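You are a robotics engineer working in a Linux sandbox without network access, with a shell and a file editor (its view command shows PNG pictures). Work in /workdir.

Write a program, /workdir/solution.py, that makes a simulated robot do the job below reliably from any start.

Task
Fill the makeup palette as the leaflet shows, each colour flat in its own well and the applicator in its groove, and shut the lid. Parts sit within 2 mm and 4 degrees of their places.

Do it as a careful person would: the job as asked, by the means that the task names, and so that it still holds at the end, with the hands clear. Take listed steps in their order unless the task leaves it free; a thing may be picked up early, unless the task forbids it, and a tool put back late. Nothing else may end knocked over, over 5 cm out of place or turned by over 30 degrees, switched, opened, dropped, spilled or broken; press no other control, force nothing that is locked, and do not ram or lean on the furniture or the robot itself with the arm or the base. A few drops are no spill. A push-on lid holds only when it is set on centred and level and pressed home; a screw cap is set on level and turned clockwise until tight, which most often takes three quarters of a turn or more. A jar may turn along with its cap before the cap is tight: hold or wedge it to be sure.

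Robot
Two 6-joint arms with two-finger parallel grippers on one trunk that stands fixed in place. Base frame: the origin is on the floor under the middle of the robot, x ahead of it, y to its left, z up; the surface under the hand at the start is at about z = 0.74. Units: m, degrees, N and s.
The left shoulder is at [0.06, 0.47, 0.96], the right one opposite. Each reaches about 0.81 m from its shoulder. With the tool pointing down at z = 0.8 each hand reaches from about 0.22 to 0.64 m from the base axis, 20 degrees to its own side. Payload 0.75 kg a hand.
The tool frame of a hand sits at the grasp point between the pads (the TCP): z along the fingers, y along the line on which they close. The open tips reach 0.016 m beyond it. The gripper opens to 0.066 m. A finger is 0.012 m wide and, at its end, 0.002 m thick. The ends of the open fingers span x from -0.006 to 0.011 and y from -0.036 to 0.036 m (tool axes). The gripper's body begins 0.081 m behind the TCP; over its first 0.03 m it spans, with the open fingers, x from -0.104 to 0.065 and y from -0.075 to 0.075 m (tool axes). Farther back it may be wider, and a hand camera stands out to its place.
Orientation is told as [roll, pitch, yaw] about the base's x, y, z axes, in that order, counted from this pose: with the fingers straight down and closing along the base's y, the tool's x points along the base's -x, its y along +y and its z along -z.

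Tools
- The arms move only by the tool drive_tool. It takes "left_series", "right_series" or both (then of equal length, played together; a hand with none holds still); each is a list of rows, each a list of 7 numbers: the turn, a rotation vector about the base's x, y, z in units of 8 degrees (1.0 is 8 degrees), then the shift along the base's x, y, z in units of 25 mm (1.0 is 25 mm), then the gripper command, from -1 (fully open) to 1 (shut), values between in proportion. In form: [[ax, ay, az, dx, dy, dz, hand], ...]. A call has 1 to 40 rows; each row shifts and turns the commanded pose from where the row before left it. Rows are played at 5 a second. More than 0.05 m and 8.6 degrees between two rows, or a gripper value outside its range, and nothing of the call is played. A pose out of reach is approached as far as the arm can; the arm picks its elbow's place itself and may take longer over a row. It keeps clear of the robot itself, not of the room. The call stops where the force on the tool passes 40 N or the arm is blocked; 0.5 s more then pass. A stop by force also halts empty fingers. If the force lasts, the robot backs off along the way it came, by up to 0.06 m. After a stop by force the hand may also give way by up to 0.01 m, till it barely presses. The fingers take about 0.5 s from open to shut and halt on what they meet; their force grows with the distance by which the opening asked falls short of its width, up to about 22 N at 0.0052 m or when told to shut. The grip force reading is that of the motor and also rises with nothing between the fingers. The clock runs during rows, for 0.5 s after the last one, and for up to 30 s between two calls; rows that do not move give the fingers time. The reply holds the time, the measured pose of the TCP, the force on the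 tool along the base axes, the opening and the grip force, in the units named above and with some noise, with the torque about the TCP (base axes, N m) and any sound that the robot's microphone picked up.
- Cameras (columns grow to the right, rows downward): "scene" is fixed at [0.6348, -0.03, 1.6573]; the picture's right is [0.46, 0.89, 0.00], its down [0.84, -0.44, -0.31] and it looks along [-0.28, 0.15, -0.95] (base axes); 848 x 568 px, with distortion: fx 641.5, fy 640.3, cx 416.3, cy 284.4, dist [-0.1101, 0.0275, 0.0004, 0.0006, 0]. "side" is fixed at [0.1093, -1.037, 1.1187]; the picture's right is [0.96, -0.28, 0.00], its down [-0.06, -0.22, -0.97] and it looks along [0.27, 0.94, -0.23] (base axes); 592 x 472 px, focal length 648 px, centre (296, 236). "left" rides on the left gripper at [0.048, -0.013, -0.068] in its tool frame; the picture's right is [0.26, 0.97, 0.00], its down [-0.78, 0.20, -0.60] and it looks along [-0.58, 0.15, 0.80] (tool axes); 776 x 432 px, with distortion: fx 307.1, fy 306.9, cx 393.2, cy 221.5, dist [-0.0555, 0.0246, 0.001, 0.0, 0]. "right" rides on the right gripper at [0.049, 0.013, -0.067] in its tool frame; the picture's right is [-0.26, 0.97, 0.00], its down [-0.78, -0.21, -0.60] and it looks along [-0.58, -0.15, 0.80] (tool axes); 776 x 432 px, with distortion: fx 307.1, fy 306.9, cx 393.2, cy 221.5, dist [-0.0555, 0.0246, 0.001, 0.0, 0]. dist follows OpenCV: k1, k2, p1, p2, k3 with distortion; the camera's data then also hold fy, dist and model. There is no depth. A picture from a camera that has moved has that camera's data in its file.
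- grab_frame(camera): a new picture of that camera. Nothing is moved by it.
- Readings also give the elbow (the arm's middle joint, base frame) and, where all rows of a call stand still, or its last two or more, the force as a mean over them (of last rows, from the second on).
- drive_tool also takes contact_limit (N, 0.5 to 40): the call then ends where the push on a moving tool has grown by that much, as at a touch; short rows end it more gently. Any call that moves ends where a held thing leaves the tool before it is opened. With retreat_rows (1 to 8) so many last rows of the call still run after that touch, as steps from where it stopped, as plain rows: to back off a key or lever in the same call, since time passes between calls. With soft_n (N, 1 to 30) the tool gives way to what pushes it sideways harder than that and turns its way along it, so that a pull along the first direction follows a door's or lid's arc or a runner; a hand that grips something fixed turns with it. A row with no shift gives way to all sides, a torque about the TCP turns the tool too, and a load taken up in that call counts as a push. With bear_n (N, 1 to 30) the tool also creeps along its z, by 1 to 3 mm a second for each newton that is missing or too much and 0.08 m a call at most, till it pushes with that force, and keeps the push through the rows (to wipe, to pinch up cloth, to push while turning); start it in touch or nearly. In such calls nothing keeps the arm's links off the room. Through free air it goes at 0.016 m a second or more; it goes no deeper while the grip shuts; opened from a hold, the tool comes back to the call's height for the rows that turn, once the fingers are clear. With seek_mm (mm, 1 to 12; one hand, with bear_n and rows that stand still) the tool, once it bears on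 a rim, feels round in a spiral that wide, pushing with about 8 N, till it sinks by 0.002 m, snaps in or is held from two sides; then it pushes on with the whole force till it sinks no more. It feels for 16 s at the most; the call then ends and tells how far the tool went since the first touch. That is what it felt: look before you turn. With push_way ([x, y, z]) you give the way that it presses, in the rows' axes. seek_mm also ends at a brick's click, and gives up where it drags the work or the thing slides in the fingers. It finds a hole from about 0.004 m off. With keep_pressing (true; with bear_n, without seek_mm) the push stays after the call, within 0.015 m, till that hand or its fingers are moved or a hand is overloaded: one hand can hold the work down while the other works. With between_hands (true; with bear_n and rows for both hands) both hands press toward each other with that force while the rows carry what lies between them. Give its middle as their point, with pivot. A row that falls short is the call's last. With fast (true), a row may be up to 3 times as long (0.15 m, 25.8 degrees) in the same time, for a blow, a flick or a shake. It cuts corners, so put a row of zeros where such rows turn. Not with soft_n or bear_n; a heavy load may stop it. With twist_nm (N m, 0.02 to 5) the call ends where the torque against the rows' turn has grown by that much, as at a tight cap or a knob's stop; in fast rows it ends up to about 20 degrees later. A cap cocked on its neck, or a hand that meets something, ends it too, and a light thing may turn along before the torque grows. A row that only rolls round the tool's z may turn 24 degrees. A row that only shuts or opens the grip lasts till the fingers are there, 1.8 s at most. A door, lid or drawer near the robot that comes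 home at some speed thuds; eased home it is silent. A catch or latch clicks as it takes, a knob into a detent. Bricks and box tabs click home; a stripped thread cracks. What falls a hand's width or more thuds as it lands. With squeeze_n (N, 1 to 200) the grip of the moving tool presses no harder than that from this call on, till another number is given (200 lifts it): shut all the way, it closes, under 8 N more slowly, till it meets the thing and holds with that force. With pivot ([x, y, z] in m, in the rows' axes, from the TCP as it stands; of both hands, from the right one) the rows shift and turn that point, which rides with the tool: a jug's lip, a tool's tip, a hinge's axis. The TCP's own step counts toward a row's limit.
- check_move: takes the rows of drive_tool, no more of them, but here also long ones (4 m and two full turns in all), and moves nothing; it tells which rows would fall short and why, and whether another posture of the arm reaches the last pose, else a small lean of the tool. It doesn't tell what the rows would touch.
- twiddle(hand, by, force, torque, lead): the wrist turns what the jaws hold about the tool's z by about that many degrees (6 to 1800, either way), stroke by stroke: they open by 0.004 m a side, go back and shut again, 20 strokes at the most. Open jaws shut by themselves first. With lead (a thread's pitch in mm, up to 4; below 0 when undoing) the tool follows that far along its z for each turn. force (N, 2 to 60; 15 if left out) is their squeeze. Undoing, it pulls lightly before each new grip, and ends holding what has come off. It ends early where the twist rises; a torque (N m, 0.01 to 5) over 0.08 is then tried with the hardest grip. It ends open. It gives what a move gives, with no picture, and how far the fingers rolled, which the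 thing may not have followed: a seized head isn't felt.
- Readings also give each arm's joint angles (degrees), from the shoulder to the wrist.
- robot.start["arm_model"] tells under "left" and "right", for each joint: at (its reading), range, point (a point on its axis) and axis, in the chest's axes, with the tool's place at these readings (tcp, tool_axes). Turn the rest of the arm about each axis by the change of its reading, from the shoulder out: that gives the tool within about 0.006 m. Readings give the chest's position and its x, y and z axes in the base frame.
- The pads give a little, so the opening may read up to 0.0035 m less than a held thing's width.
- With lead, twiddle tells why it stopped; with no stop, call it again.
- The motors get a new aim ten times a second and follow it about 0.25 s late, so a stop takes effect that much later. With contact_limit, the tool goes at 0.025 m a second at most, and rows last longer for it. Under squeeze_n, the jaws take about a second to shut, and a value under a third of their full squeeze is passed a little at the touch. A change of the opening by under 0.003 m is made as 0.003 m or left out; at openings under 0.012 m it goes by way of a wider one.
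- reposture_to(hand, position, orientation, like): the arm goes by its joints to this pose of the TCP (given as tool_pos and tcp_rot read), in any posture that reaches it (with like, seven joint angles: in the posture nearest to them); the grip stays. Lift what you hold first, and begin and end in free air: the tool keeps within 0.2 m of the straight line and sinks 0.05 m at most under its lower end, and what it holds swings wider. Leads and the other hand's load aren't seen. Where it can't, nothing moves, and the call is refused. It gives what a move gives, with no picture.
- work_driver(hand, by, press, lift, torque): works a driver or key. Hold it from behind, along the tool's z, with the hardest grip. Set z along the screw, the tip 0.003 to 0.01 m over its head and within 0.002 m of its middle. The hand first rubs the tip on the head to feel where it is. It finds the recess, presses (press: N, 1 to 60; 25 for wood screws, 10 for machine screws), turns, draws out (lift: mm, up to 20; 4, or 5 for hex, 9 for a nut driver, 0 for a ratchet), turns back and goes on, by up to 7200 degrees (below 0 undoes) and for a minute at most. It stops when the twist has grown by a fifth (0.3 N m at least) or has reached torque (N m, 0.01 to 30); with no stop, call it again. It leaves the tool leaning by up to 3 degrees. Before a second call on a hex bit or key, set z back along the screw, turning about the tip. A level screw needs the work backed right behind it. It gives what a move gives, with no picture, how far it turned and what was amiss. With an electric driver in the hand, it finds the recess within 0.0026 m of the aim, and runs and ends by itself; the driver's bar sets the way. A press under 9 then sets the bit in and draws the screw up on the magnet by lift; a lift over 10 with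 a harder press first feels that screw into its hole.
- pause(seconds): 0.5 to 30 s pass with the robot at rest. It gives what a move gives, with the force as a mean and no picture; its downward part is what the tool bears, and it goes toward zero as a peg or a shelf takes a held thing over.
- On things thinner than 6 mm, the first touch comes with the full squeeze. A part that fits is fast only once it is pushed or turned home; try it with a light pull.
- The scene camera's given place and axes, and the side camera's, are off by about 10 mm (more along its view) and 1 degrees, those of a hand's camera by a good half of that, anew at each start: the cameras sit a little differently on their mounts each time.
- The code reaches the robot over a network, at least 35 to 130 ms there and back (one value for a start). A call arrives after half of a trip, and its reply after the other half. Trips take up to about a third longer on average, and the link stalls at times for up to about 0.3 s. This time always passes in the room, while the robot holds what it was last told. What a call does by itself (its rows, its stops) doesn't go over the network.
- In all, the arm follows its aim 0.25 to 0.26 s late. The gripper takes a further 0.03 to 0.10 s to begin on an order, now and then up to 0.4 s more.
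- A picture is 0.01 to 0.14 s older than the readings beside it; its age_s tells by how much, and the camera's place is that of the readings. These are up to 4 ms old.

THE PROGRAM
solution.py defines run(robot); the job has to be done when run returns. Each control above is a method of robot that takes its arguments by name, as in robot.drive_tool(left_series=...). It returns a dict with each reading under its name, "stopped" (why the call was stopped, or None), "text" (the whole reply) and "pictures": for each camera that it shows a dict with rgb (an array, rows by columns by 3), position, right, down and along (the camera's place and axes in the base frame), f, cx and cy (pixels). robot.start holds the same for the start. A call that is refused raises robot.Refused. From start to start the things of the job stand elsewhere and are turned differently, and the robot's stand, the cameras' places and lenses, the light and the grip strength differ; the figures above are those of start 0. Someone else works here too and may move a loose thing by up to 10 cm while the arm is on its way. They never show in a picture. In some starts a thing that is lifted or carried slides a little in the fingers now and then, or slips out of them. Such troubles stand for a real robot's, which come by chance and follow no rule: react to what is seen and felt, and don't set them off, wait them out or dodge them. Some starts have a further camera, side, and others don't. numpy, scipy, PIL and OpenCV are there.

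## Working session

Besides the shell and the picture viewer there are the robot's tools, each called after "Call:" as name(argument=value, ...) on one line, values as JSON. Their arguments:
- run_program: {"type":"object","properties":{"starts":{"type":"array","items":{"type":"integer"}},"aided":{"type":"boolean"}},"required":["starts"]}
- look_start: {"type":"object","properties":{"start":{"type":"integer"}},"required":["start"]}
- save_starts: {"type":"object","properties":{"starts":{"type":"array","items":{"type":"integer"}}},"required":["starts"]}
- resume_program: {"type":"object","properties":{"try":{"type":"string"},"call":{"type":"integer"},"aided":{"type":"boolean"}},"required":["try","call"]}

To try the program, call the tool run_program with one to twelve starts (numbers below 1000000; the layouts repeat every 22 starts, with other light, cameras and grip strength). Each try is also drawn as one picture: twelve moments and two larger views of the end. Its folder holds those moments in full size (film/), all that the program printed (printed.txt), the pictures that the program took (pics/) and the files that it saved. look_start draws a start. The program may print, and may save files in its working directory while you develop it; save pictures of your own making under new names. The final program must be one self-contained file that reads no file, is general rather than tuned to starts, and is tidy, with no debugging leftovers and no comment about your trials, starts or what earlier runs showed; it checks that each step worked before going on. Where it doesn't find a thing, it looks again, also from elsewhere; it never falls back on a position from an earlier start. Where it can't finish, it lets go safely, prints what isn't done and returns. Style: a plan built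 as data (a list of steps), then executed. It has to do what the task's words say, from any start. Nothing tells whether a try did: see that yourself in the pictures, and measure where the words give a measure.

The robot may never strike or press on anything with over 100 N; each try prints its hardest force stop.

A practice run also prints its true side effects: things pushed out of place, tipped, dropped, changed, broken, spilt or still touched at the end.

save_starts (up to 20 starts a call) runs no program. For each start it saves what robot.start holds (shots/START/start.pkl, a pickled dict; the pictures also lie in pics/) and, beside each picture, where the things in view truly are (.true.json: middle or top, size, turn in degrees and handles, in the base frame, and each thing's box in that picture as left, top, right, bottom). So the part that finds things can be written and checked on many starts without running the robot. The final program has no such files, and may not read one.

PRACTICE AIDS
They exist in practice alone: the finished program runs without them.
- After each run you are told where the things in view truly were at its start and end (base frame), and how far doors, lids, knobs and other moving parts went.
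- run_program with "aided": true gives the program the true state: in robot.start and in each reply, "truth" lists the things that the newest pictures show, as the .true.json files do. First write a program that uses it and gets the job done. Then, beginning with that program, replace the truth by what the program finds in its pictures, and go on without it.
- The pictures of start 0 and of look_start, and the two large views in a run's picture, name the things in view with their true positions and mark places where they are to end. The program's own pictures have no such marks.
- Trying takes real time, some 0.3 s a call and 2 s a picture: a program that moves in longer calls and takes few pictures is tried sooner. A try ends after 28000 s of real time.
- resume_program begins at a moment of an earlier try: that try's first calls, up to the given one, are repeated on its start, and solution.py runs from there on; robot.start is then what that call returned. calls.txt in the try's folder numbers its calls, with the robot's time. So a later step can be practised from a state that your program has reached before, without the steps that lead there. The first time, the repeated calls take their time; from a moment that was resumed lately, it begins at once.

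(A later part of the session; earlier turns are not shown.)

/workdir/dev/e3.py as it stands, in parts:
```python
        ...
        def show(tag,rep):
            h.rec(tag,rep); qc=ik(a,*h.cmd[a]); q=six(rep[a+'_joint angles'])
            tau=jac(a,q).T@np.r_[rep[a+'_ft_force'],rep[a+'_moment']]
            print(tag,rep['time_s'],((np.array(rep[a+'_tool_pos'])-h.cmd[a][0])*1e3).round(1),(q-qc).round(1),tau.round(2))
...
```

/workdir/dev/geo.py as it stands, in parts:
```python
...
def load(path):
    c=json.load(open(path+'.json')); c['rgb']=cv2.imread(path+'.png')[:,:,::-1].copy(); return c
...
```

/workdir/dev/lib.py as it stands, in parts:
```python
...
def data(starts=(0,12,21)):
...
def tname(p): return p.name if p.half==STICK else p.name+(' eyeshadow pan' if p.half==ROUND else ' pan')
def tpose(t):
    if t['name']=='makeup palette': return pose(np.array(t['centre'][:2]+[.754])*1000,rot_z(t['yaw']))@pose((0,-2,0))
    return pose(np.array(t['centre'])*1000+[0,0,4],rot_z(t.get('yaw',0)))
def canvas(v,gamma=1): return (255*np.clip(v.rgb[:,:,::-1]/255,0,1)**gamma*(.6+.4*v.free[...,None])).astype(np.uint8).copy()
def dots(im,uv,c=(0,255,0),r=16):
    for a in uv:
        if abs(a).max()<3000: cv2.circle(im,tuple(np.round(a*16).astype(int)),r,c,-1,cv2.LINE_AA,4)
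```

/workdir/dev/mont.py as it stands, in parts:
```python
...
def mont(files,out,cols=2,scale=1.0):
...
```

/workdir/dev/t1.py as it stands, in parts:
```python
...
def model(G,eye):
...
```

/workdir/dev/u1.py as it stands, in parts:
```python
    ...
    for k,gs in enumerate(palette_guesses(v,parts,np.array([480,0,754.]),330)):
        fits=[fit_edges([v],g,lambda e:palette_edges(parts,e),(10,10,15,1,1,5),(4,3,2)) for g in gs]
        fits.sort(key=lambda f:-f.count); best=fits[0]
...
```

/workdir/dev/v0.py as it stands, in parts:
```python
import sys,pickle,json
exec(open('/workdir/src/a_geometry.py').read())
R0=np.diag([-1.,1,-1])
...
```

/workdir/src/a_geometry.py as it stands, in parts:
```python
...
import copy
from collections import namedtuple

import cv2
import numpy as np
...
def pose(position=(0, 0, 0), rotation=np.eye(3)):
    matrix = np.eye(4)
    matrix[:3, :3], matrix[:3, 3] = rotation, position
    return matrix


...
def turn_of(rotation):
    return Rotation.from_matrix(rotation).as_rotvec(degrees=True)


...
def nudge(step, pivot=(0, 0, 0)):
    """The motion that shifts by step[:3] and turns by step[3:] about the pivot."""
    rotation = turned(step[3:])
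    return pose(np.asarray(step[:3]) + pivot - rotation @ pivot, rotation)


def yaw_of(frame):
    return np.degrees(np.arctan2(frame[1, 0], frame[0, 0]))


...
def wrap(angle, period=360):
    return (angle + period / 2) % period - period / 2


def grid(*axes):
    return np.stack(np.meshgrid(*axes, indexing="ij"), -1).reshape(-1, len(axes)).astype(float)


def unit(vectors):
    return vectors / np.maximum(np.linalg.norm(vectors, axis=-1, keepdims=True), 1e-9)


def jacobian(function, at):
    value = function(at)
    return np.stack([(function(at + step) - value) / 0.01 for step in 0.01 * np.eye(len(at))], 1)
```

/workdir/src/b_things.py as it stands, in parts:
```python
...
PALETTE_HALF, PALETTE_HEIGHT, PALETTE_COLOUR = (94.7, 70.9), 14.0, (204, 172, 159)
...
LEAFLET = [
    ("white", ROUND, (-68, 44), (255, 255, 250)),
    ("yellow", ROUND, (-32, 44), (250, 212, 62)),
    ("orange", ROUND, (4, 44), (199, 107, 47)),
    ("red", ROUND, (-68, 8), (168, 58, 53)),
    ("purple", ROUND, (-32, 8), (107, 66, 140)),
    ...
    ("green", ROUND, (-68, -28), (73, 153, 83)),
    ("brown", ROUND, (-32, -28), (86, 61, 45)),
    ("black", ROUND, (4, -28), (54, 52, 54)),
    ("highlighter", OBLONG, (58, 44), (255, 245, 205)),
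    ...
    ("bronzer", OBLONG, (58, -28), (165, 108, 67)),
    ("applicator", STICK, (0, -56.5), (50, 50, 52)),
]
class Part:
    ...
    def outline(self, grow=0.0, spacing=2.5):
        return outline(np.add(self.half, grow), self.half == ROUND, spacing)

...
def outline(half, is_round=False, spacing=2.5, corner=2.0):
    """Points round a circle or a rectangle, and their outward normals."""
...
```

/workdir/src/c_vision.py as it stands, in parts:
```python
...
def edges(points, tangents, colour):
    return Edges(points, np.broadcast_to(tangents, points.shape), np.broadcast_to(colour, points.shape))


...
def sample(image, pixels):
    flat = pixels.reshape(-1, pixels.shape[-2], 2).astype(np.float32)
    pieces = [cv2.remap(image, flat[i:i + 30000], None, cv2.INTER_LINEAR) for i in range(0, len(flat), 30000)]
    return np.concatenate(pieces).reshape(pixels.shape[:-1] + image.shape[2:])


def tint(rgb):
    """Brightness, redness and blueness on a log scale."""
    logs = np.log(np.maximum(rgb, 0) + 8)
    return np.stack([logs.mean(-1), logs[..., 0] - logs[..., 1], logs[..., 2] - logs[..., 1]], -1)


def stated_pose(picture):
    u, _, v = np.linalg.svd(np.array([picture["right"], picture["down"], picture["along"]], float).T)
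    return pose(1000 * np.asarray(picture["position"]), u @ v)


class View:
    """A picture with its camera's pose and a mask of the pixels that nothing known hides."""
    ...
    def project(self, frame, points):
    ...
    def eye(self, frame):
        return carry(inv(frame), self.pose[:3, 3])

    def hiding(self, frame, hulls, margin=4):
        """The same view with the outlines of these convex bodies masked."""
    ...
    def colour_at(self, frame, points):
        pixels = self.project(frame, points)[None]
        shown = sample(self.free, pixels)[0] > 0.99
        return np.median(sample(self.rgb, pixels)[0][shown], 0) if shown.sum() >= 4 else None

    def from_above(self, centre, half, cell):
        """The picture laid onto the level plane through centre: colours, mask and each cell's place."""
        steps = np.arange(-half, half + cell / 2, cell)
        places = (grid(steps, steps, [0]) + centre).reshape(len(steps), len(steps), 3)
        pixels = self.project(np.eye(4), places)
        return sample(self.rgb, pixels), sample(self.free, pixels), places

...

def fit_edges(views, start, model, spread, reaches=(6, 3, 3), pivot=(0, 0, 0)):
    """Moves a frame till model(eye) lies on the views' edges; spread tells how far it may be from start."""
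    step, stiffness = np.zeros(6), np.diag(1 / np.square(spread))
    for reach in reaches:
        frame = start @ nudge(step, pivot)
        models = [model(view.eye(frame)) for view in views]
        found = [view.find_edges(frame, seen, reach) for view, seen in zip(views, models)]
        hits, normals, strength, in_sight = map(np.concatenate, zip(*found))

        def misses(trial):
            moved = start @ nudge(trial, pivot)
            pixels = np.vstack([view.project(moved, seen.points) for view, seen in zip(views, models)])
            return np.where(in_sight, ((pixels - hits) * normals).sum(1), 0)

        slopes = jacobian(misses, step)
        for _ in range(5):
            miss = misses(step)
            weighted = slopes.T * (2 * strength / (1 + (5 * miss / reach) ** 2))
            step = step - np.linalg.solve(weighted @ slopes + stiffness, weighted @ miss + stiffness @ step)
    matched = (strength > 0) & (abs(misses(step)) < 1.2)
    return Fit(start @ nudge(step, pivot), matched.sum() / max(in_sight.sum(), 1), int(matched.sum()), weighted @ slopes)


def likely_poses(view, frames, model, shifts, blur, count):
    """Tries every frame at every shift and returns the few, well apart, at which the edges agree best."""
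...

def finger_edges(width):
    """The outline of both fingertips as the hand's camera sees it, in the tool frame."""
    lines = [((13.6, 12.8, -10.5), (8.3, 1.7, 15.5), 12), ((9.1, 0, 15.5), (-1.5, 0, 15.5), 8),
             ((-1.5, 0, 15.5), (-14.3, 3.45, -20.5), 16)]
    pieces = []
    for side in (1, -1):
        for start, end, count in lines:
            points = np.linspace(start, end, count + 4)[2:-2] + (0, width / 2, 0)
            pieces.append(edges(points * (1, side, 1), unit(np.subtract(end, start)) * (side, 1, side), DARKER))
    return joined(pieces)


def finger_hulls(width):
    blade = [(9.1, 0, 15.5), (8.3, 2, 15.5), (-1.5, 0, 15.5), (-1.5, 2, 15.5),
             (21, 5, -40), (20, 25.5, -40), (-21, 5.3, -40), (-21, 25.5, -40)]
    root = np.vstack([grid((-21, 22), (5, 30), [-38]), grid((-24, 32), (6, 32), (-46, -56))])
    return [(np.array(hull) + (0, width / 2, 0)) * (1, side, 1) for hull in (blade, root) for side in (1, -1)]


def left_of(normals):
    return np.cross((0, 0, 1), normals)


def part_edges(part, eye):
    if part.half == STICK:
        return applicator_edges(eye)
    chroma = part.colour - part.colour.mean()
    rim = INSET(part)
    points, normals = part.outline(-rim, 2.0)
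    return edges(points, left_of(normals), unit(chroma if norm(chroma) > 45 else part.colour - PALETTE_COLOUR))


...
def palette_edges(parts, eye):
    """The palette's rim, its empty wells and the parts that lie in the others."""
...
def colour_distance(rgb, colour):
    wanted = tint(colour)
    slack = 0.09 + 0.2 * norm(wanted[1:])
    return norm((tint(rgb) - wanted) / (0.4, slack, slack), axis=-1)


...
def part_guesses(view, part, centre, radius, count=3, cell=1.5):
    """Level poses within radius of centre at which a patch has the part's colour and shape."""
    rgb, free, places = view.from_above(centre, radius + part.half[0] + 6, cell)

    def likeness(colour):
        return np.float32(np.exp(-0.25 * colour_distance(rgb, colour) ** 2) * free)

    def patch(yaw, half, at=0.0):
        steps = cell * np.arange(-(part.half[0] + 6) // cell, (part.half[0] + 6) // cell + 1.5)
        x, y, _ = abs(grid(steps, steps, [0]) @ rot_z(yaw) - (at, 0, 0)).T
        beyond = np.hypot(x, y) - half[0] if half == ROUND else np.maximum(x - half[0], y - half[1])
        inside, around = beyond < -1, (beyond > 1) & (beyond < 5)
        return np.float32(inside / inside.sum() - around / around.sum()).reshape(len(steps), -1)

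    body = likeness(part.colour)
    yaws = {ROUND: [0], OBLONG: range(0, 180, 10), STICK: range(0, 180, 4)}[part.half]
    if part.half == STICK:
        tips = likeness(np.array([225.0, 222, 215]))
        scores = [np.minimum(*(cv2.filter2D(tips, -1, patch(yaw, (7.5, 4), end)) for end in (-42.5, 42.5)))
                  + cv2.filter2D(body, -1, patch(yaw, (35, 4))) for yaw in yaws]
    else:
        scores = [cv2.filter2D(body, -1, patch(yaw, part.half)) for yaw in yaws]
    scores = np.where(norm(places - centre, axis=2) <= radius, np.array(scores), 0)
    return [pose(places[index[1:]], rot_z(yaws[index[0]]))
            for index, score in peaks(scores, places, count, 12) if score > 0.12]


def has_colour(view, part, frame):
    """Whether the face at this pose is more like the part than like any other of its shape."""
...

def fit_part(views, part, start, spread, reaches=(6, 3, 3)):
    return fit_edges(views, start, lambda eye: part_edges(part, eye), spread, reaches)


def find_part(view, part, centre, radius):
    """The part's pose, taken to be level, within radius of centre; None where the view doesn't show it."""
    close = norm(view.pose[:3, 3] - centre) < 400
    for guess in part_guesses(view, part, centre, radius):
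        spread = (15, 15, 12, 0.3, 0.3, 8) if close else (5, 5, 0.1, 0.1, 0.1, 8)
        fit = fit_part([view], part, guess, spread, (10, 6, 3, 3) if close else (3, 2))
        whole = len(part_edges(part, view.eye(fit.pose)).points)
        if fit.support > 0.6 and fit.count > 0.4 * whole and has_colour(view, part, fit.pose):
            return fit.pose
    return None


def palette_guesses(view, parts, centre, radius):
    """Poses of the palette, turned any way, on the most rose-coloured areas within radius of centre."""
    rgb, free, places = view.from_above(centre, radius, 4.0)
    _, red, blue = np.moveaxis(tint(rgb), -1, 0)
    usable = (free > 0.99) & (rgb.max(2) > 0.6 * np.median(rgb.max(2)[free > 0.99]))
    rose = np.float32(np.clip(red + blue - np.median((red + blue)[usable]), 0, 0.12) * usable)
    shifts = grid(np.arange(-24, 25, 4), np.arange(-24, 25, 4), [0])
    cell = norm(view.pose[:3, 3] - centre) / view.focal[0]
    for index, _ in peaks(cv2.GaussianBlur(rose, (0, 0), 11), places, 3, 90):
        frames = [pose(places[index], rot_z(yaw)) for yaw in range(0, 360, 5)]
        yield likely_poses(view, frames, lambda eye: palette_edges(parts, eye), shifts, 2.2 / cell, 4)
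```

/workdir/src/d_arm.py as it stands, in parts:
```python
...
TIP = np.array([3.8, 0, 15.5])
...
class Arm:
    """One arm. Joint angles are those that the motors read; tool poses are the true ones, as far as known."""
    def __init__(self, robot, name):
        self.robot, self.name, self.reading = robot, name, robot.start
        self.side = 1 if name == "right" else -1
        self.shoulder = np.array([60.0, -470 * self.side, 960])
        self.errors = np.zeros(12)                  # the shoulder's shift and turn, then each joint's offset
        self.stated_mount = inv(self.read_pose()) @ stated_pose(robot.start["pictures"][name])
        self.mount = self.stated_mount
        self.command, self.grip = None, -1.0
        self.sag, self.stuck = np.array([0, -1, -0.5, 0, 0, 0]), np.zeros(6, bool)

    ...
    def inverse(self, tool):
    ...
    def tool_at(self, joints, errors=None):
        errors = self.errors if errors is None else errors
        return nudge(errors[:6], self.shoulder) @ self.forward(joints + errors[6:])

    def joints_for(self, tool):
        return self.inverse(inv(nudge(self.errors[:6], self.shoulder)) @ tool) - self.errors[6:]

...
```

View /workdir/tmp/m.png

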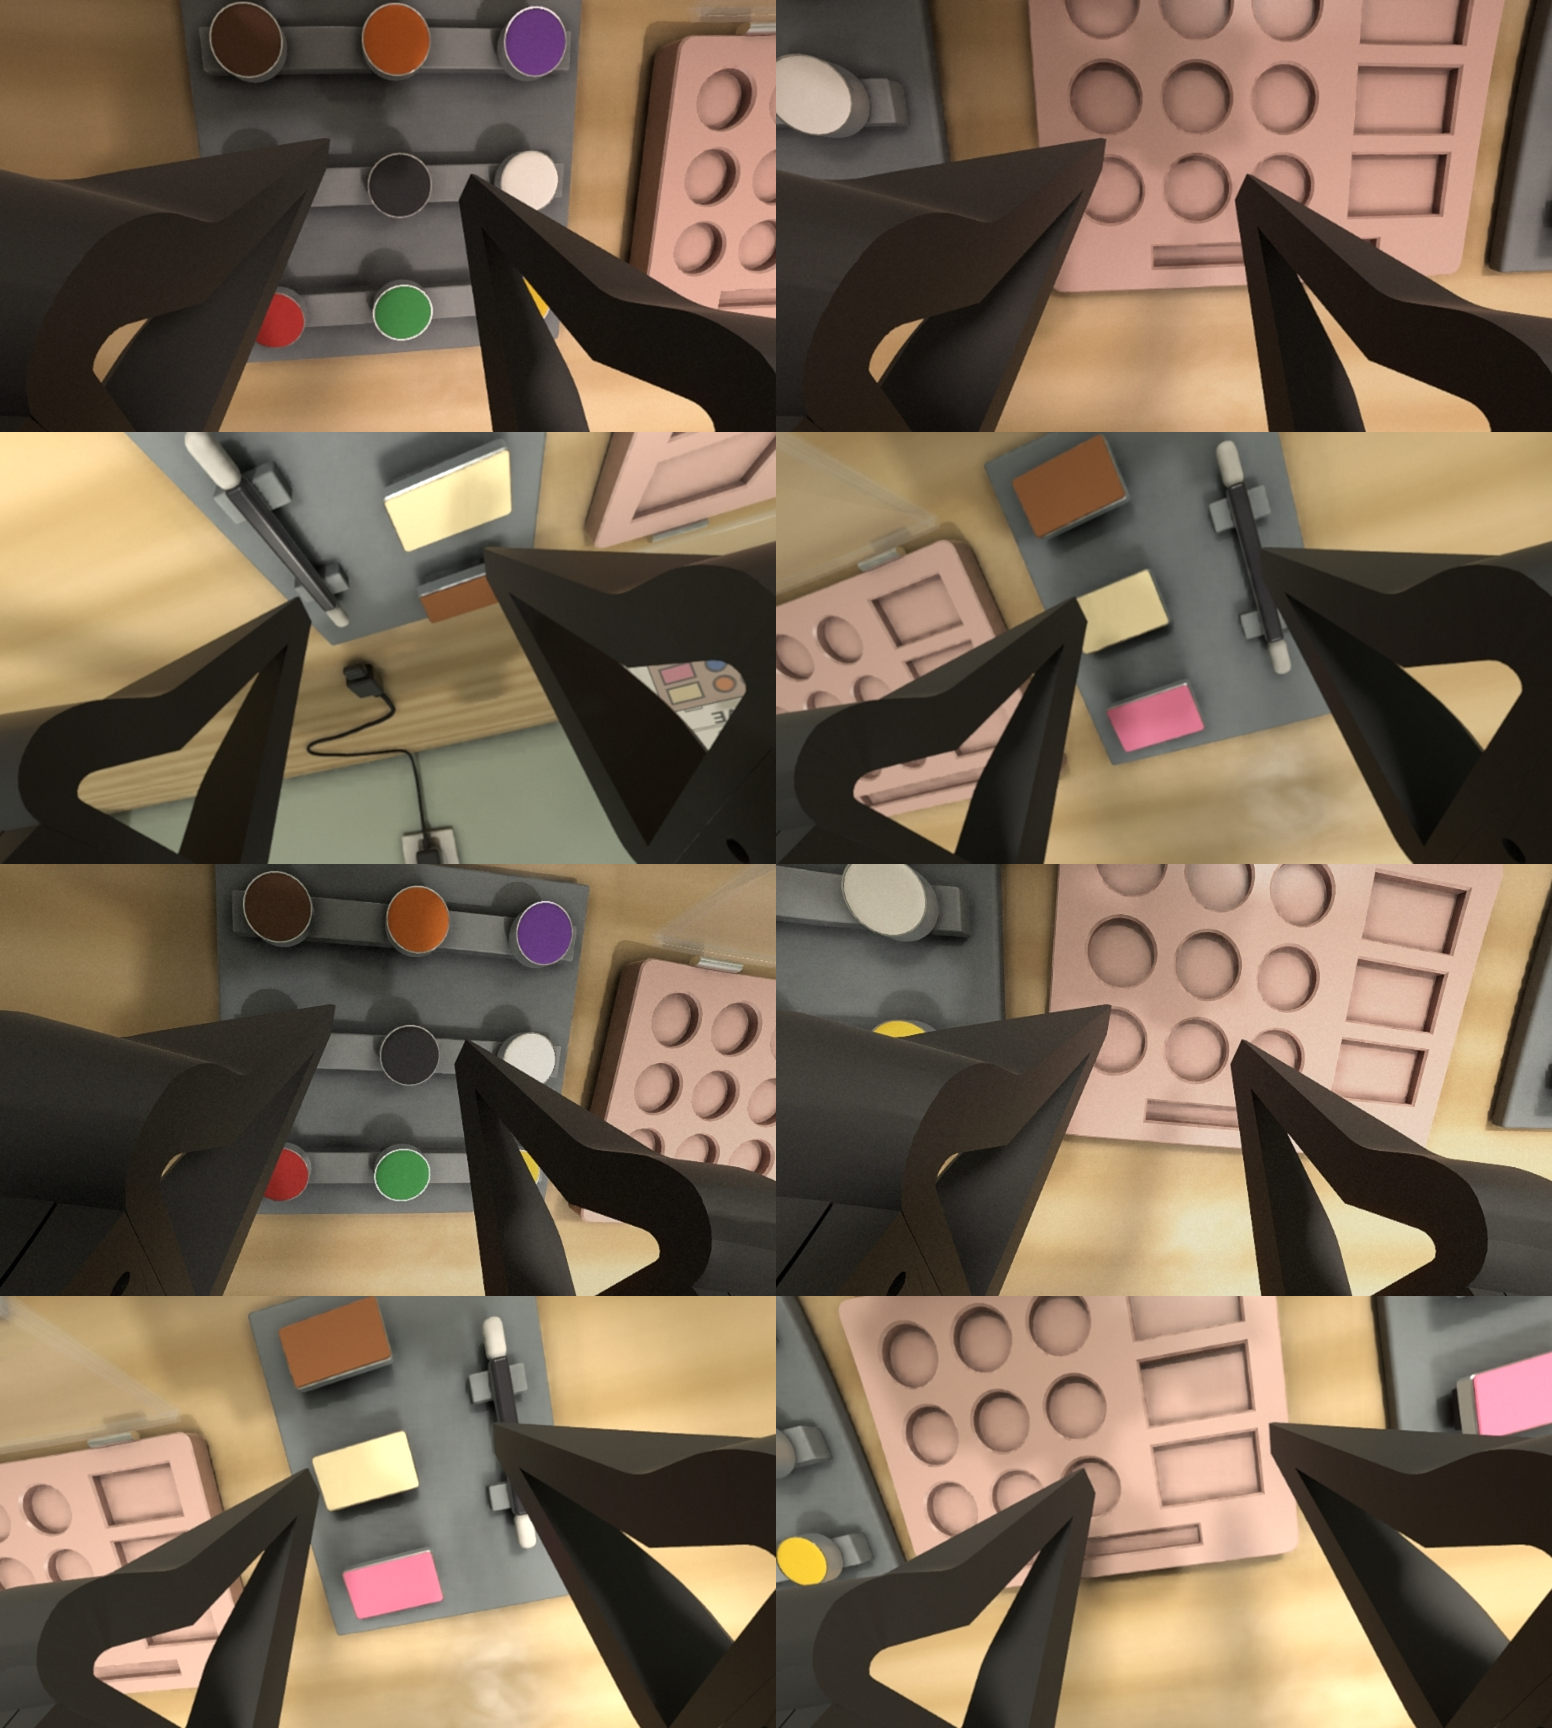

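```bash
cd /workdir; python - <<'E'
s=open('src/c_vision.py').read()
s=s.replace('''def fit_edges(views, start, model, spread, reaches=(6, 3, 3), pivot=(0, 0, 0)):
    """Moves a frame till model(eye) lies on the views' edges; spread tells how far it may be from start."""
    step, stiffness = np.zeros(6), np.diag(1 / np.square(spread))
    for reach in reaches:
        frame = start @ nudge(step, pivot)
        models = [model(view.eye(frame)) for view in views]
''','''def fit_edges(views, start, spread, reaches=(6, 3, 3), pivot=(0, 0, 0)):
    """Moves a frame, by about spread at most, till its edges match the pictures.

    views maps each View to a function that gives the edges to be seen from an eye point."""
    step, stiffness = np.zeros(6), np.diag(1 / np.square(spread))
    for reach in reaches:
        frame = start @ nudge(step, pivot)
        models = [model(view.eye(frame)) for view, model in views.items()]
''')
s=s.replace('''def finger_edges(width):''','''def finger_edges(width, _eye):''')
s=s.replace('''def fit_part(views, part, start, spread, reaches=(6, 3, 3)):
    return fit_edges(views, start, lambda eye: part_edges(part, eye), spread, reaches)


''','')
s=s.replace("fit = fit_part([view], part, guess, spread,","fit = fit_edges({view: partial(part_edges, part)}, guess, spread,")
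s=s.replace("lambda eye: palette_edges(parts, eye)","partial(palette_edges, parts)")
s=s.replace('''    wanted = tint(colour)
    slack = 0.09 + 0.2 * norm(wanted[1:])
    return norm((tint(rgb) - wanted) / (0.4, slack, slack), axis=-1)''','''    wanted = tint(colour)
    slack = 0.09 + 0.2 * norm(wanted[..., 1:], axis=-1, keepdims=True)
    return norm((tint(rgb) - wanted) / np.where([True, False, False], 0.4, slack), axis=-1)''')
s=s.replace('''    def likeness(colour):
        return np.float32(np.exp(-0.25 * colour_distance(rgb, colour) ** 2) * free)
''','''    ground = np.float32(cv2.medianBlur(np.uint8(np.clip(rgb, 0, 255)), 37))
    stands_out = np.clip(colour_distance(rgb, ground) / 0.6 - 0.3, 0, 1) * free

    def likeness(colour):
        return np.float32(np.exp(-0.25 * colour_distance(rgb, colour) ** 2) * stands_out)
''')
s=s.replace("    rgb, free, places = view.from_above(centre, radius + part.half[0] + 6, cell)\n\n","    rgb, free, places = view.from_above(centre, radius + part.half[0] + 6, cell)\n")
open('src/c_vision.py','w').write(s)
s=open('src/a_geometry.py').read()
s=s.replace("from collections import namedtuple\n","from collections import namedtuple\nfrom functools import partial\n")
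s=s.replace('''def yaw_of(''','''def step_of(motion):
    return np.r_[motion[:3, 3], turn_of(motion[:3, :3])]


def yaw_of(''')
open('src/a_geometry.py','w').write(s)
s=open('src/d_arm.py').read()
s=s.replace("np.zeros(12)                  # the shoulder's shift and turn, then each joint's offset","np.zeros(15)      # the shoulder's shift and turn, the joints' offsets, the camera's turn")
s=s.replace("joints + errors[6:])","joints + errors[6:12])").replace("- self.errors[6:]","- self.errors[6:12]")
s=s.replace('''    def joints_for(self''','''    def camera_at(self, joints, errors=None):
        errors = self.errors if errors is None else errors
        return self.tool_at(joints, errors) @ nudge(np.r_[0, 0, 0, errors[12:]], TIP) @ self.mount

    def joints_for(self''')
open('src/d_arm.py','w').write(s)
s=open('dev/u1.py').read()
s=s.replace("fit_edges([v],g,lambda e:palette_edges(parts,e),","fit_edges({v:partial(palette_edges,parts)},g,")
open('dev/u1.py','w').write(s)
E
python dev/u1.py
```

```text
0 0 [np.float64(0.91), np.float64(0.9), np.float64(0.9), np.float64(0.49)] 264 [ 11.1 -11.9   5.6] 0.2 t 0.4 ['brown?'] 2.7 4.7
1 2 [np.float64(0.31), np.float64(0.31), np.float64(0.28), np.float64(0.28)] 185 [-210.7  303.6    1.2] -107.4 t 1.3 [('white', array([ 661., -292.])), ('yellow', array([ 676., -345.])), ('orange', array([ 593., -254.])), ('red', array([ 569., -375.])), ('purple', array([ 646., -239.])), ('blue', array([ 554., -322.])), ('green', array([ 622., -360.])), ('brown', array([ 347., -146.])), ('black', array([ 607., -307.])), 'highlighter?', 'blusher?', 'bronzer?', 'applicator?'] 430.4 4.8
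2 0 [np.float64(0.74), np.float64(0.72), np.float64(0.55), np.float64(0.28)] 263 [ 1.   5.8 31.4] -0.6 t 0.5 [('brown', array([671., 244.]))] 0.8 4.9
3 1 [np.float64(0.65), np.float64(0.48), np.float64(0.39), np.float64(0.35)] 218 [ 3.8 -5.  -7.5] -0.0 t 0.9 ['yellow?', 'brown?'] 1.6 4.6
4 0 [np.float64(0.82), np.float64(0.67), np.float64(0.65), np.float64(0.37)] 107 [-1.2  2.1 22.1] 0.1 t 0.4 ['brown?', 'blusher?'] 0.5 4.6
5 0 [np.float64(0.66), np.float64(0.47), np.float64(0.44), np.float64(0.33)] 226 [-5.6  3.1  4.6] -0.1 t 0.5 ['highlighter?', 'blusher?', 'bronzer?'] 1.4 4.7
6 0 [np.float64(0.75), np.float64(0.44), np.float64(0.49), np.float64(0.42)] 124 [ 1.9 -8.1 -5.4] -0.2 t 0.5 [('brown', array([736., -20.]))] 1.0 4.8
7 0 [np.float64(0.85), np.float64(0.83), np.float64(0.36), np.float64(0.3)] 253 [-13.5  -0.6  13.9] 0.1 t 0.4 ['brown?', 'black?', 'highlighter?', 'blusher?'] 0.3 4.7
8 0 [np.float64(0.89), np.float64(0.76), np.float64(0.82), np.float64(0.81)] 128 [10.4 12.   8.9] -0.1 t 0.4 ['red?', 'brown?'] 1.6 4.7
9 1 [np.float64(0.74), np.float64(0.54), np.float64(0.64), np.float64(0.56)] 106 [  8.   -5.1 -12.2] -0.4 t 0.9 ['brown?'] 1.0 4.6
10 0 [np.float64(0.9), np.float64(0.71), np.float64(0.45), np.float64(0.3)] 138 [ -2.6  -9.2 -26.1] -0.0 t 0.4 ['brown?'] 1.2 4.9
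11 0 [np.float64(0.7), np.float64(0.47), np.float64(0.35), np.float64(0.34)] 243 [-23.   -4.7   0.2] -0.1 t 0.5 ['red?', 'brown?', 'black?'] 1.0 4.7
12 0 [np.float64(0.86), np.float64(0.43), np.float64(0.39), np.float64(0.34)] 187 [-22.8   2.5  -1.5] -0.5 t 0.4 ['brown?'] 1.2 4.8
13 0 [np.float64(0.91), np.float64(0.9), np.float64(0.6), np.float64(0.51)] 273 [-6.1 -2.7  2.6] 0.2 t 0.5 [] 0.6 4.9
14 2 [np.float64(0.28), np.float64(0.29), np.float64(0.27), np.float64(0.23)] 169 [-389.   284.3  -10.7] 9.2 t 1.5 [('white', array([ 202., -147.])), ('yellow', array([ 146., -138.])), ('orange', array([ 267., -100.])), ('red', array([165., -28.])), ('purple', array([ 257., -156.])), ('blue', array([220., -36.])), ('green', array([156., -83.])), ('brown', array([550., 102.])), 'black?', ('highlighter', array([364., -51.])), 'blusher?', 'bronzer?', 'applicator?'] 444.1 4.9
15 0 [np.float64(0.85), np.float64(0.84), np.float64(0.41), np.float64(0.47)] 358 [ 25.2 -14.4  11. ] -0.2 t 0.5 ['brown?', ('highlighter', array([ 253., -113.]))] 1.0 4.9
16 2 [np.float64(0.26), np.float64(0.26), np.float64(0.28), np.float64(0.23)] 154 [-301.4  238.9   -0.7] -170.7 t 1.4 [('white', array([708., -21.])), ('yellow', array([762., -26.])), ('orange', array([649., -69.])), ('red', array([ 751., -134.])), ('purple', array([655., -15.])), ('blue', array([ 697., -128.])), ('green', array([757., -80.])), 'brown?', ('black', array([703., -74.])), 'highlighter?', 'blusher?', ('bronzer', array([703., 310.])), 'applicator?'] 359.5 4.7
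17 2 [np.float64(0.28), np.float64(0.28), np.float64(0.25), np.float64(0.19)] 142 [-326.4  268.   -19.4] -77.5 t 1.4 ['white?', 'yellow?', ('orange', array([ 420., -353.])), 'red?', ('purple', array([ 476., -366.])), 'blue?', 'green?', ('brown', array([700.,  15.])), 'black?', 'highlighter?', 'blusher?', 'bronzer?', 'applicator?'] 427.9 4.9
18 0 [np.float64(0.92), np.float64(0.9), np.float64(0.64), np.float64(0.54)] 260 [ 3.1 -2.   8.7] -0.4 t 0.4 [('brown', array([727., 157.]))] 0.8 4.8
19 0 [np.float64(0.89), np.float64(0.72), np.float64(0.6), np.float64(0.55)] 116 [-5.5  6.9 -6.3] 1.3 t 0.4 [] 0.9 4.8
20 0 [np.float64(0.77), np.float64(0.76), np.float64(0.49), np.float64(0.43)] 195 [  5.8  17.  -14. ] 1.0 t 0.4 ['brown?'] 1.4 4.8
21 0 [np.float64(0.91), np.float64(0.54), np.float64(0.49), np.float64(0.47)] 296 [ 2.4 15.6  5.2] -0.2 t 0.4 [('brown', array([661., 323.]))] 1.2 4.7
22 2 [np.float64(0.27), np.float64(0.27), np.float64(0.26), np.float64(0.24)] 154 [-364.5  357.2   -0.8] -90.5 t 1.4 ['white?', 'yellow?', ('orange', array([ 601., -319.])), 'red?', ('purple', array([ 656., -319.])), ('blue', array([ 546., -374.])), 'green?', 'brown?', ('black', array([ 602., -373.])), 'highlighter?', 'blusher?', 'bronzer?', 'applicator?'] 572.1 4.9
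23 2 [np.float64(0.28), np.float64(0.24), np.float64(0.17), np.float64(0.16)] 95 [ 116.6 -137.8   24. ] 135.1 t 1.5 ['white?', ('yellow', array([ 635., -366.])), 'orange?', 'red?', 'purple?', 'blue?', 'green?', ('brown', array([ 623., -112.])), 'black?', 'highlighter?', 'blusher?', ('bronzer', array([ 341., -198.])), 'applicator?'] 284.1 4.8
26 0 [np.float64(0.64), np.float64(0.62), np.float64(0.53), np.float64(0.49)] 180 [-3.5 -3.2 13.4] -0.8 t 0.5 ['red?', 'green?', 'brown?'] 1.4 4.9
32 0 [np.float64(0.87), np.float64(0.85), np.float64(0.57), np.float64(0.46)] 367 [10.   9.8  2.9] -0.3 t 0.5 [('brown', array([637.,  18.])), 'bronzer?'] 1.2 4.8
```

```bash
cd /workdir; cat > dev/u6.py <<'E'
exec(open('/workdir/dev/lib.py').read())
parts=[Part(*r) for r in LEAFLET]
ims=[]
for s in (0,2,4,6,7,8,9,11,12,18,20,21):
    f=f'shots/{s}/start.pkl'
    S=pickle.load(open(f,'rb')); pic=S['pictures']['scene']; tr={t['name']:t for t in json.load(open(f[:-9]+'pics/000_scene.true.json'))['things']}
    v=View(pic,stated_pose(pic)); t0=time.time(); best=None
    for k,gs in enumerate(palette_guesses(v,parts,np.array([480,0,754.]),330)):
        fits=[fit_edges({v:partial(palette_edges,parts)},g,(10,10,15,1,1,5),(4,3,2)) for g in gs]
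        fits.sort(key=lambda f:-f.count); best=fits[0]
        if best.support>.6: break
    W=tpose(tr['makeup palette'])
    v.pose=W@inv(best.pose)@v.pose
    gain=np.array(PALETTE_COLOUR)/v.colour_at(W,grid(np.arange(-86,30,36),(-46,-10,26,62),[0]))
    v=View(pic,v.pose,gain)
    for p in parts[7:9]:
        if tname(p) not in tr: continue
        T=tpose(tr[tname(p)]); c=v.colour_at(T,grid(np.arange(-6,7,2),np.arange(-6,7,2),[0]))
        gs=part_guesses(v,p,np.array([480,0,764.]),400,20); d=[round(norm((g-T)[:2,3])) for g in gs]
        ft=fit_edges({v:partial(part_edges,p)},T,(5,5,.1,.1,.1,8),(3,2))
        print(s,p.name,c,colour_distance(c,p.colour).round(2),'rank',np.argmin(d),min(d),round(ft.support,2),has_colour(v,p,ft.pose))
    ims.append(cv2.resize(np.clip(v.from_above(tpose(tr['black eyeshadow pan'])[:3,3],110,1)[0],0,255).astype(np.uint8)[:,:,::-1],None,fx=1.7,fy=1.7))
mont(ims,'tmp/m.png',4)
E
python dev/u6.py
```

```text
0 brown [82.65 59.54 43.72] 0.11 rank 0 3 0.45 True
0 black [50.67 50.88 50.88] 0.5 rank 0 3 0.92 True
2 brown [76.72 54.21 38.57] 0.32 rank 0 2 0.42 True
2 black [53.51 53.18 51.98] 0.6 rank 0 1 0.95 True
4 brown [92.89 67.73 50.97] 0.27 rank 0 1 0.42 True
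4 black [56.44 56.76 56.14] 0.59 rank 0 1 0.74 True
6 brown [75.74 55.53 42.35] 0.34 rank 0 2 0.39 True
6 black [47.57 47.82 48.2 ] 0.51 rank 2 2 0.61 True
7 brown [71.41 50.92 36.65] 0.43 rank 0 1 0.47 True
7 black [46.48 46.38 45.41] 0.68 rank 3 2 0.89 True
8 brown [59.49 41.73 29.89] 0.83 rank 0 4 0.42 True
8 black [41.62 39.36 38.14] 0.87 rank 2 3 0.79 True
9 brown [83.72 57.35 44.17] 0.3 rank 0 2 0.53 True
9 black [51.76 49.03 48.99] 0.39 rank 0 1 0.79 True
11 brown [79.88 55.66 40.91] 0.21 rank 0 1 0.53 True
11 black [54.61 52.79 51.96] 0.47 rank 3 1 0.89 True
12 brown [65.41 45.91 31.68] 0.7 rank 0 2 0.53 True
12 black [48.88 48.15 46.58] 0.69 rank 1 0 0.84 True
18 brown [81.23 56.85 42.64] 0.17 rank 0 0 0.5 True
18 black [48.12 46.77 47.07] 0.39 rank 0 1 0.89 True
20 brown [88.21 62.33 47.  ] 0.13 rank 0 1 0.47 True
20 black [52.22 51.49 50.82] 0.5 rank 0 2 0.84 True
21 brown [79.78 55.72 41.21] 0.2 rank 0 2 0.47 True
21 black [50.1  47.78 47.08] 0.51 rank 0 1 0.97 True
```

View /workdir/tmp/m.png

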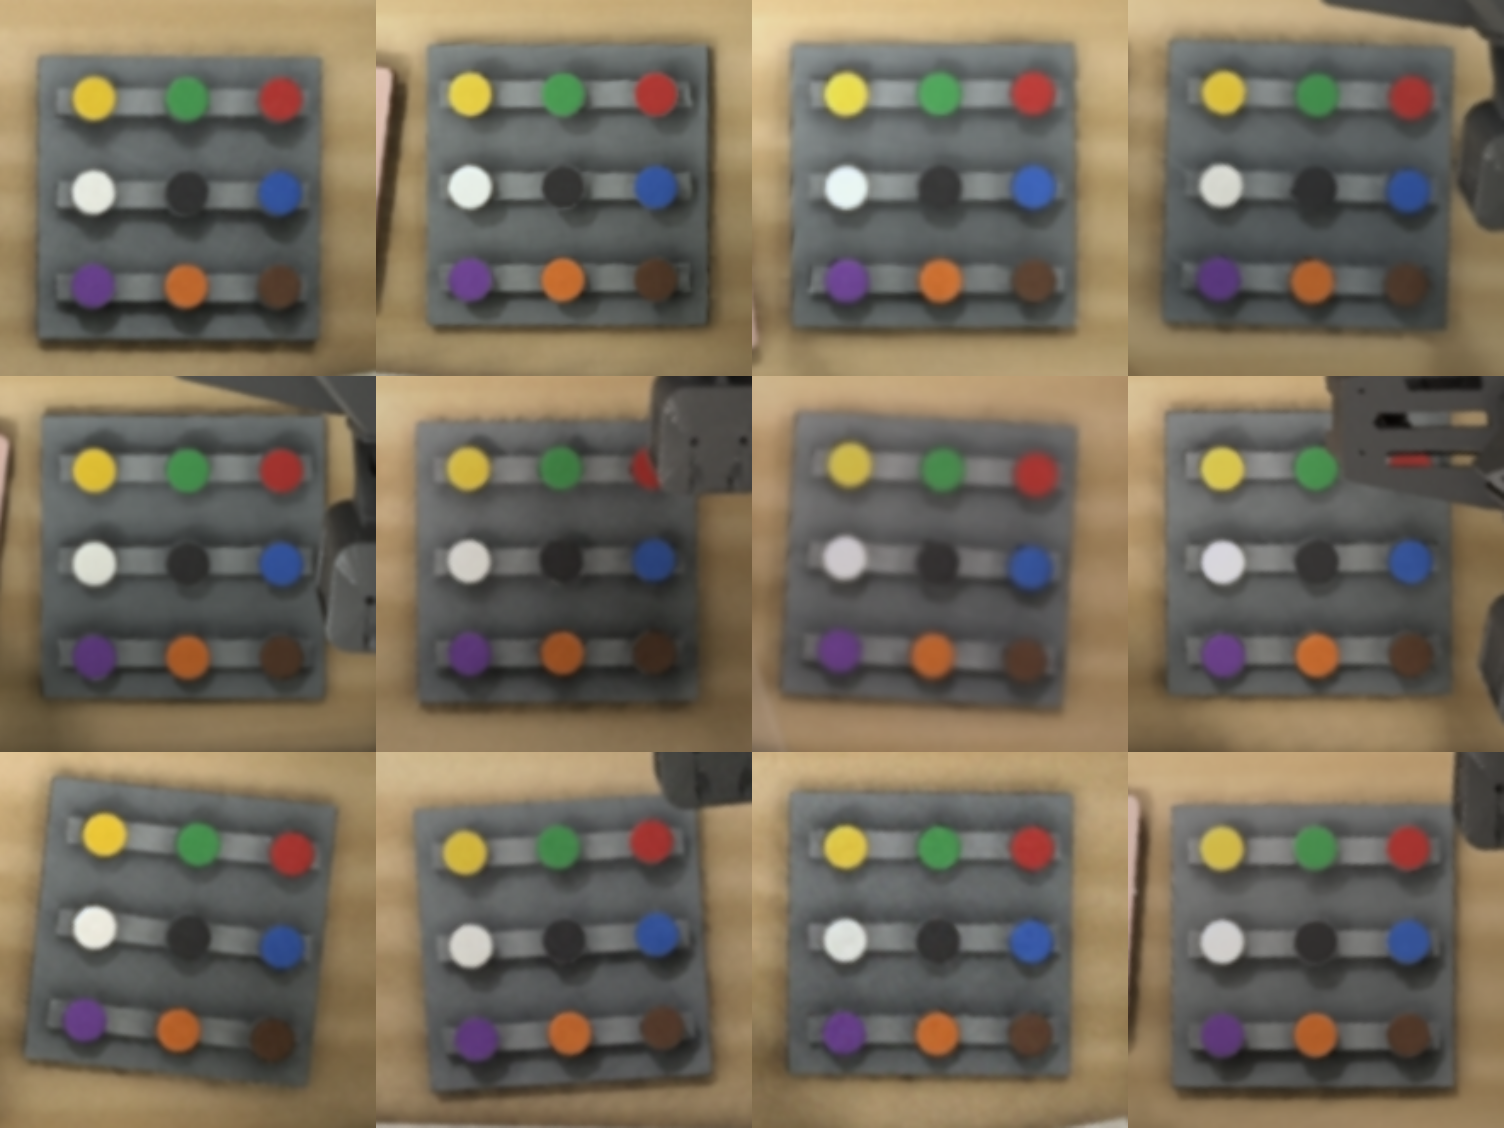

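```bash
cd /workdir; python - <<'E'
s=open('src/c_vision.py').read()
s=s.replace('''    chroma = part.colour - part.colour.mean()
    rim = INSET(part)
    points, normals = part.outline(-rim, 2.0)
    return edges(points, left_of(normals), unit(chroma if norm(chroma) > 45 else part.colour - PALETTE_COLOUR))
''','''    level = part.colour.mean()
    points, normals = part.outline(-INSET(part), 2.0)
    return edges(points, left_of(normals), unit(part.colour - level + 0.05 * (level - 150)))
''')
open('src/c_vision.py','w').write(s)
s=open('src/b_things.py').read()
s=s.replace("(255, 255, 250)","(255, 255, 255)").replace("(54, 52, 54)","(51, 51, 51)").replace("(86, 61, 45)","(82, 58, 43)").replace("(50, 50, 52)","(50, 50, 50)")
open('src/b_things.py','w').write(s)
E
cat > src/e_sight.py <<'E'


# ---------------------------------------------------------------- where things truly are

ARM_DOUBT = np.r_[1, 1, 1, 0.2, 0.2, 0.2, 1, 1, 1, 2, 2, 2, 0.4, 0.4, 0.4]
LOOK_DOUBT = np.array([0.25, 0.25, 0.25, 0.12, 0.12, 0.12])

Shot = namedtuple("Shot", "arm picture joints width")


class Calibration:
    """A Kalman filter over the errors of both arms and the poses of the palette and of one part."""

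    def __init__(self, arms):
        self.arms, self.frames = arms, {"palette": np.eye(4), "part": np.eye(4)}
        self.slots = {"left": np.r_[0:15], "right": np.r_[15:30], "palette": np.r_[30:36], "part": np.r_[36:42]}
        self.covariance = np.diag(np.r_[ARM_DOUBT, ARM_DOUBT, np.ones(12)] ** 2)

    def expect(self, name, frame, doubt):
        """Forgets what was known of this thing's pose."""
        slot = self.slots[name]
        self.covariance[slot] = self.covariance[:, slot] = 0
        self.covariance[slot, slot], self.frames[name] = np.square(doubt), frame

    def loosen(self, name, doubt):
        self.covariance[self.slots[name], self.slots[name]] += np.square(doubt)

    def learn(self, shot, name, fit, depth_doubt):
        """Takes in a pose that was fitted to a hand's picture. One that is far off means that the thing has moved."""
        arm, used = shot.arm, np.r_[self.slots[shot.arm.name], self.slots[name]]
        seen = inv(arm.camera_at(shot.joints)) @ fit.pose
        ray = np.r_[inv(seen)[:3, 3], 0, 0, 0] * depth_doubt
        noise = inv(fit.information + 1e-4 * np.eye(6)) + np.diag(LOOK_DOUBT ** 2) + np.outer(ray, ray)

        def mismatch(step):
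            camera = arm.camera_at(shot.joints, arm.errors + step[:15])
            return step_of(inv(self.frames[name] @ nudge(step[15:])) @ camera @ seen)

        slopes, miss = np.zeros((6, len(self.covariance))), mismatch(np.zeros(21))
        slopes[:, used] = jacobian(mismatch, np.zeros(21))
        if miss @ np.linalg.solve(slopes @ self.covariance @ slopes.T + noise, miss) > 30:
            self.loosen(name, np.maximum(abs(miss), norm(miss[:2])) * (2, 2, 0, 0, 0, 2))
        gain = self.covariance @ slopes.T @ inv(slopes @ self.covariance @ slopes.T + noise)
        change, kept = -gain @ miss, np.eye(len(gain)) - gain @ slopes
        self.covariance = kept @ self.covariance @ kept.T + gain @ noise @ gain.T
        for each in self.arms:
            each.errors = each.errors + change[self.slots[each.name]]
        for each, frame in self.frames.items():
            self.frames[each] = frame @ nudge(change[self.slots[each]])
        return arm.camera_at(shot.joints) @ seen


def fit_mount(shots):
    """The camera's pose on the gripper, from pictures of the fingers at several openings; None if they don't show."""
    arm, shifts = shots[0].arm, grid(*[np.arange(-14, 15, 2)] * 2, np.arange(-12, 13, 4))
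    views = {View(shot.picture, arm.stated_mount): partial(finger_edges, shot.width) for shot in shots}
    guesses = [guess for view, model in views.items() for guess in likely_poses(view, [np.eye(4)], model, shifts, 3, 2)]
    fits = [fit_edges(views, guess, (4, 4, 4, 0.6, 0.6, 0.6), (10, 8, 5, 3, 3), TIP) for guess in guesses]
    best = max(fits, key=lambda fit: fit.count)
    print('mount', [round(f.support, 2) for f in fits], step_of(best.pose))
    return inv(best.pose) @ arm.stated_mount if best.support > 0.6 else None
E
cat > dev/u7.py <<'E'
exec(open('/workdir/dev/lib.py').read())
INSET=lambda p:0
rec=[]; ims=[]
for s in (0,12,21):
    D=list(data((s,))); S=pickle.load(open(f'shots/{s}/start.pkl','rb'))
    class Rb: start=S
    arms={h:Arm(Rb,h) for h in ('left','right')}; cal=Calibration(list(arms.values())); parts=[Part(*r) for r in LEAFLET]
    def shot(d):
        a=arms[d[2]]; return Shot(a,d[4],a.inverse(stated_pose(d[4])@inv(a.stated_mount)),d[5][d[2]+'_width']*1000)
    for h,a in arms.items():
        t0=time.time(); a.mount=fit_mount([shot(d) for d in D if d[2]==h and d[3]=='finger' and d[5][h+'_width']>.02 and abs(d[5][h+'_width']-.033)>.003]); print(time.time()-t0)
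    def view(sh,gain=np.ones(3)): return View(sh.picture,sh.arm.camera_at(sh.joints),gain).hiding(sh.arm.tool_at(sh.joints),finger_hulls(sh.width))
    V=[d for d in D if d[2]!='scene' and d[3]!='finger']
    W=tpose(V[1][6]['makeup palette']); cal.expect('palette',W@nudge([5,-5,0,0,0,1]),(15,15,.3,.1,.1,2)); gains={}
    for d in V:
        sh=shot(d); Wt=tpose(d[6]['makeup palette']) if 'makeup palette' in d[6] else W
        if norm((sh.arm.tool_at(sh.joints)-Wt)[:2,3])>100: continue
        v=view(sh); m=partial(palette_edges,parts)
        P=cal.frames['palette'] if norm((Wt-W)[:2,3])<5 else Wt
        W=Wt
        gs=likely_poses(v,[P],m,grid(np.arange(-24,25,2),np.arange(-24,25,2),(-10,0,10)),3,4)
        f=max((fit_edges({v:m},g,(10,10,10,3,3,3),(10,6,6,3,3)) for g in gs),key=lambda f:f.count)
        pre=step_of(inv(cal.frames['palette'])@f.pose); L=cal.learn(sh,'palette',f,.002)
        gains[d[2]]=np.array(PALETTE_COLOUR)/v.colour_at(f.pose,grid(np.arange(-86,30,36),(-46,-10,26,62),[0]))
        print(s,d[3].ljust(16),round(f.support,2),f.count,'pre',pre,'post',step_of(inv(cal.frames['palette'])@L),'true',step_of(inv(Wt)@cal.frames['palette'])[[0,1,5]])
    for d in V:
        sh=shot(d); v=view(sh,gains[d[2]]); im=canvas(v); k=0
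        if norm((sh.arm.tool_at(sh.joints)-W)[:2,3])<100: continue
        for p in parts:
            if tname(p) not in d[6]: continue
            T=tpose(d[6][tname(p)])
            if norm((T-sh.arm.tool_at(sh.joints))[:2,3])>75: continue
            P=find_part(v,p,T[:3,3],15)
            if P is None: 
                if v.colour_at(T,p.outline()[0]) is not None and sample(v.free,v.project(T,p.outline()[0])[None]).mean()>.7: print('   miss',d[3],p.name)
                continue
            f=fit_edges({v:partial(part_edges,p)},P,(5,5,15,.3,.3,5),(3,3)); dots(im,v.project(f.pose,part_edges(p,v.eye(f.pose)).points))
            e=v.pose[:3,3]; scale=(e[2]-T[2,3])/(e[2]-f.pose[2,3]); at=e+(f.pose[:3,3]-e)*scale
            rec.append((p.name,scale,*(at-T[:3,3])[:2],f.support,s,d[3],wrap(yaw_of(f.pose)-yaw_of(T),180)))
        ims.append(im)
for p in parts:
    R=np.array([r[1:5]+r[7:] for r in rec if r[0]==p.name])
    if len(R): print(p.name.ljust(12),len(R),'inset',(p.half[1]*(1-R[:,0])).mean().round(2),(p.half[1]*R[:,0]).std().round(2),'xy',R[:,1:3].mean(0),R[:,1:3].std(0),'support',R[:,3].mean().round(2),R[:,3].min().round(2),'yaw',R[:,4].std().round(2))
mont(ims[4:12],'tmp/m.png',2)
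E
python dev/u7.py
```

```text
mount [np.float64(0.93), np.float64(0.58), np.float64(0.94), np.float64(0.94), np.float64(0.94), np.float64(0.94)] [3.01 0.35 0.08 0.29 0.17 0.05]
0.2595219612121582
mount [np.float64(0.92), np.float64(0.4), np.float64(0.92), np.float64(0.94), np.float64(0.92), np.float64(0.93)] [ 5.68  1.88  8.49 -0.34  0.32 -0.43]
0.23727154731750488
0 left -30 0       0.91 203 pre [ 0.76  2.34  1.08  1.17 -1.36 -0.39] post [-0.01 -0.02  0.1   0.01 -0.01 -0.  ] true [ 0.15 -7.57  0.81]
0 left -30 15      0.93 277 pre [ 0.06  0.02  0.54 -0.11 -0.19 -0.  ] post [-0.06 -0.03  0.16 -0.02 -0.01 -0.  ] true [-1.41 -7.43  0.29]
0 left -30 30      0.91 319 pre [-0.25 -0.33  0.08  0.03 -0.   -0.07] post [-0.1  -0.07  0.06  0.03 -0.01 -0.03] true [-1.04 -7.78  0.31]
0 left 0 25        0.92 290 pre [ 0.23  0.41  0.33  0.14 -0.04  0.06] post [ 0.14  0.11  0.05  0.01 -0.02  0.04] true [-0.85 -7.02  0.28]
0 left -70 25      0.89 348 pre [-0.04  0.19  0.1   0.13 -0.03 -0.03] post [ 0.    0.03  0.01  0.04 -0.02 -0.04] true [-1.25 -7.    0.36]
0 left 165 -15     0.94 223 pre [-0.59  0.19 -0.02  0.26 -0.17  0.07] post [-0.46  0.08 -0.09  0.08 -0.14  0.05] true [-0.68 -8.39  0.29]
0 left 165 -30     0.92 241 pre [-0.72 -0.02 -0.2  -0.   -0.11  0.  ] post [-0.51 -0.02 -0.11  0.01 -0.11 -0.  ] true [-0.57 -8.15  0.21]
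0 left 190 -25     0.91 235 pre [-0.72 -0.3  -0.07  0.13 -0.06 -0.  ] post [-0.58 -0.19 -0.    0.1  -0.05 -0.01] true [  1.14 -10.99  -0.16]
0 right 0 0        0.81 194 pre [-4.87 10.23 -1.92  2.69 -1.1   2.63] post [-0.31 -0.07  0.23  0.01  0.01  0.03] true [-2.66 -6.34  0.41]
0 right 0 25       0.83 232 pre [-0.68 -0.33  0.32  0.1  -0.01  0.17] post [-0.05 -0.03 -0.02  0.04 -0.05  0.02] true [-2.42 -6.85  0.31]
0 right 90 25      0.91 397 pre [-1.11  0.53 -0.02  0.04 -0.29 -0.07] post [-0.68  0.18 -0.23 -0.01 -0.13 -0.08] true [-2.13 -6.89  0.31]
0 right 40 30      0.9 328 pre [ 0.4  -0.28  0.4  -0.1  -0.09  0.02] post [ 0.28 -0.19  0.3  -0.07 -0.07  0.01] true [-2.22 -6.78  0.33]
0 right 180 -25    0.93 299 pre [-1.35 -0.11 -0.13  0.06 -0.01  0.1 ] post [-0.89 -0.05 -0.31  0.05 -0.15  0.02] true [-2.32 -6.61  0.36]
0 right -90 -25    0.78 140 pre [ 0.02 -0.75 -0.11  0.53 -0.1  -0.16] post [-0.02 -0.55 -0.04  0.52 -0.06 -0.14] true [-2.51 -6.58  0.33]
   miss right 0 0 applicator
   miss right 0 25 applicator
   miss right -90 -25 applicator
mount [np.float64(0.92), np.float64(0.55), np.float64(0.92), np.float64(0.92), np.float64(0.9), np.float64(0.9)] [ 0.22  5.63  0.33 -1.11  0.08  0.66]
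0.2793421745300293
mount [np.float64(0.93), np.float64(0.92), np.float64(0.93), np.float64(0.92), np.float64(0.93), np.float64(0.93)] [-6.89 -4.8  10.94  0.64  0.02 -0.41]
0.23072171211242676
12 left -30 0       0.92 241 pre [ 3.11  1.58  0.97  0.27 -2.76 -2.62] post [-0.07  0.    0.27  0.   -0.03  0.02] true [-4.34 -3.64 -0.58]
12 left -30 15      0.94 289 pre [-1.19  0.85  0.33  0.27  0.18  0.  ] post [-0.3   0.08  0.31  0.09 -0.04 -0.1 ] true [-6.08 -5.43  0.21]Traceback (most recent call last):
  File "/workdir/dev/u7.py", line 27, in <module>
    sh=shot(d); v=view(sh,gains[d[2]]); im=canvas(v); k=0
                          ~~~~~^^^^^^
KeyError: 'right'
```

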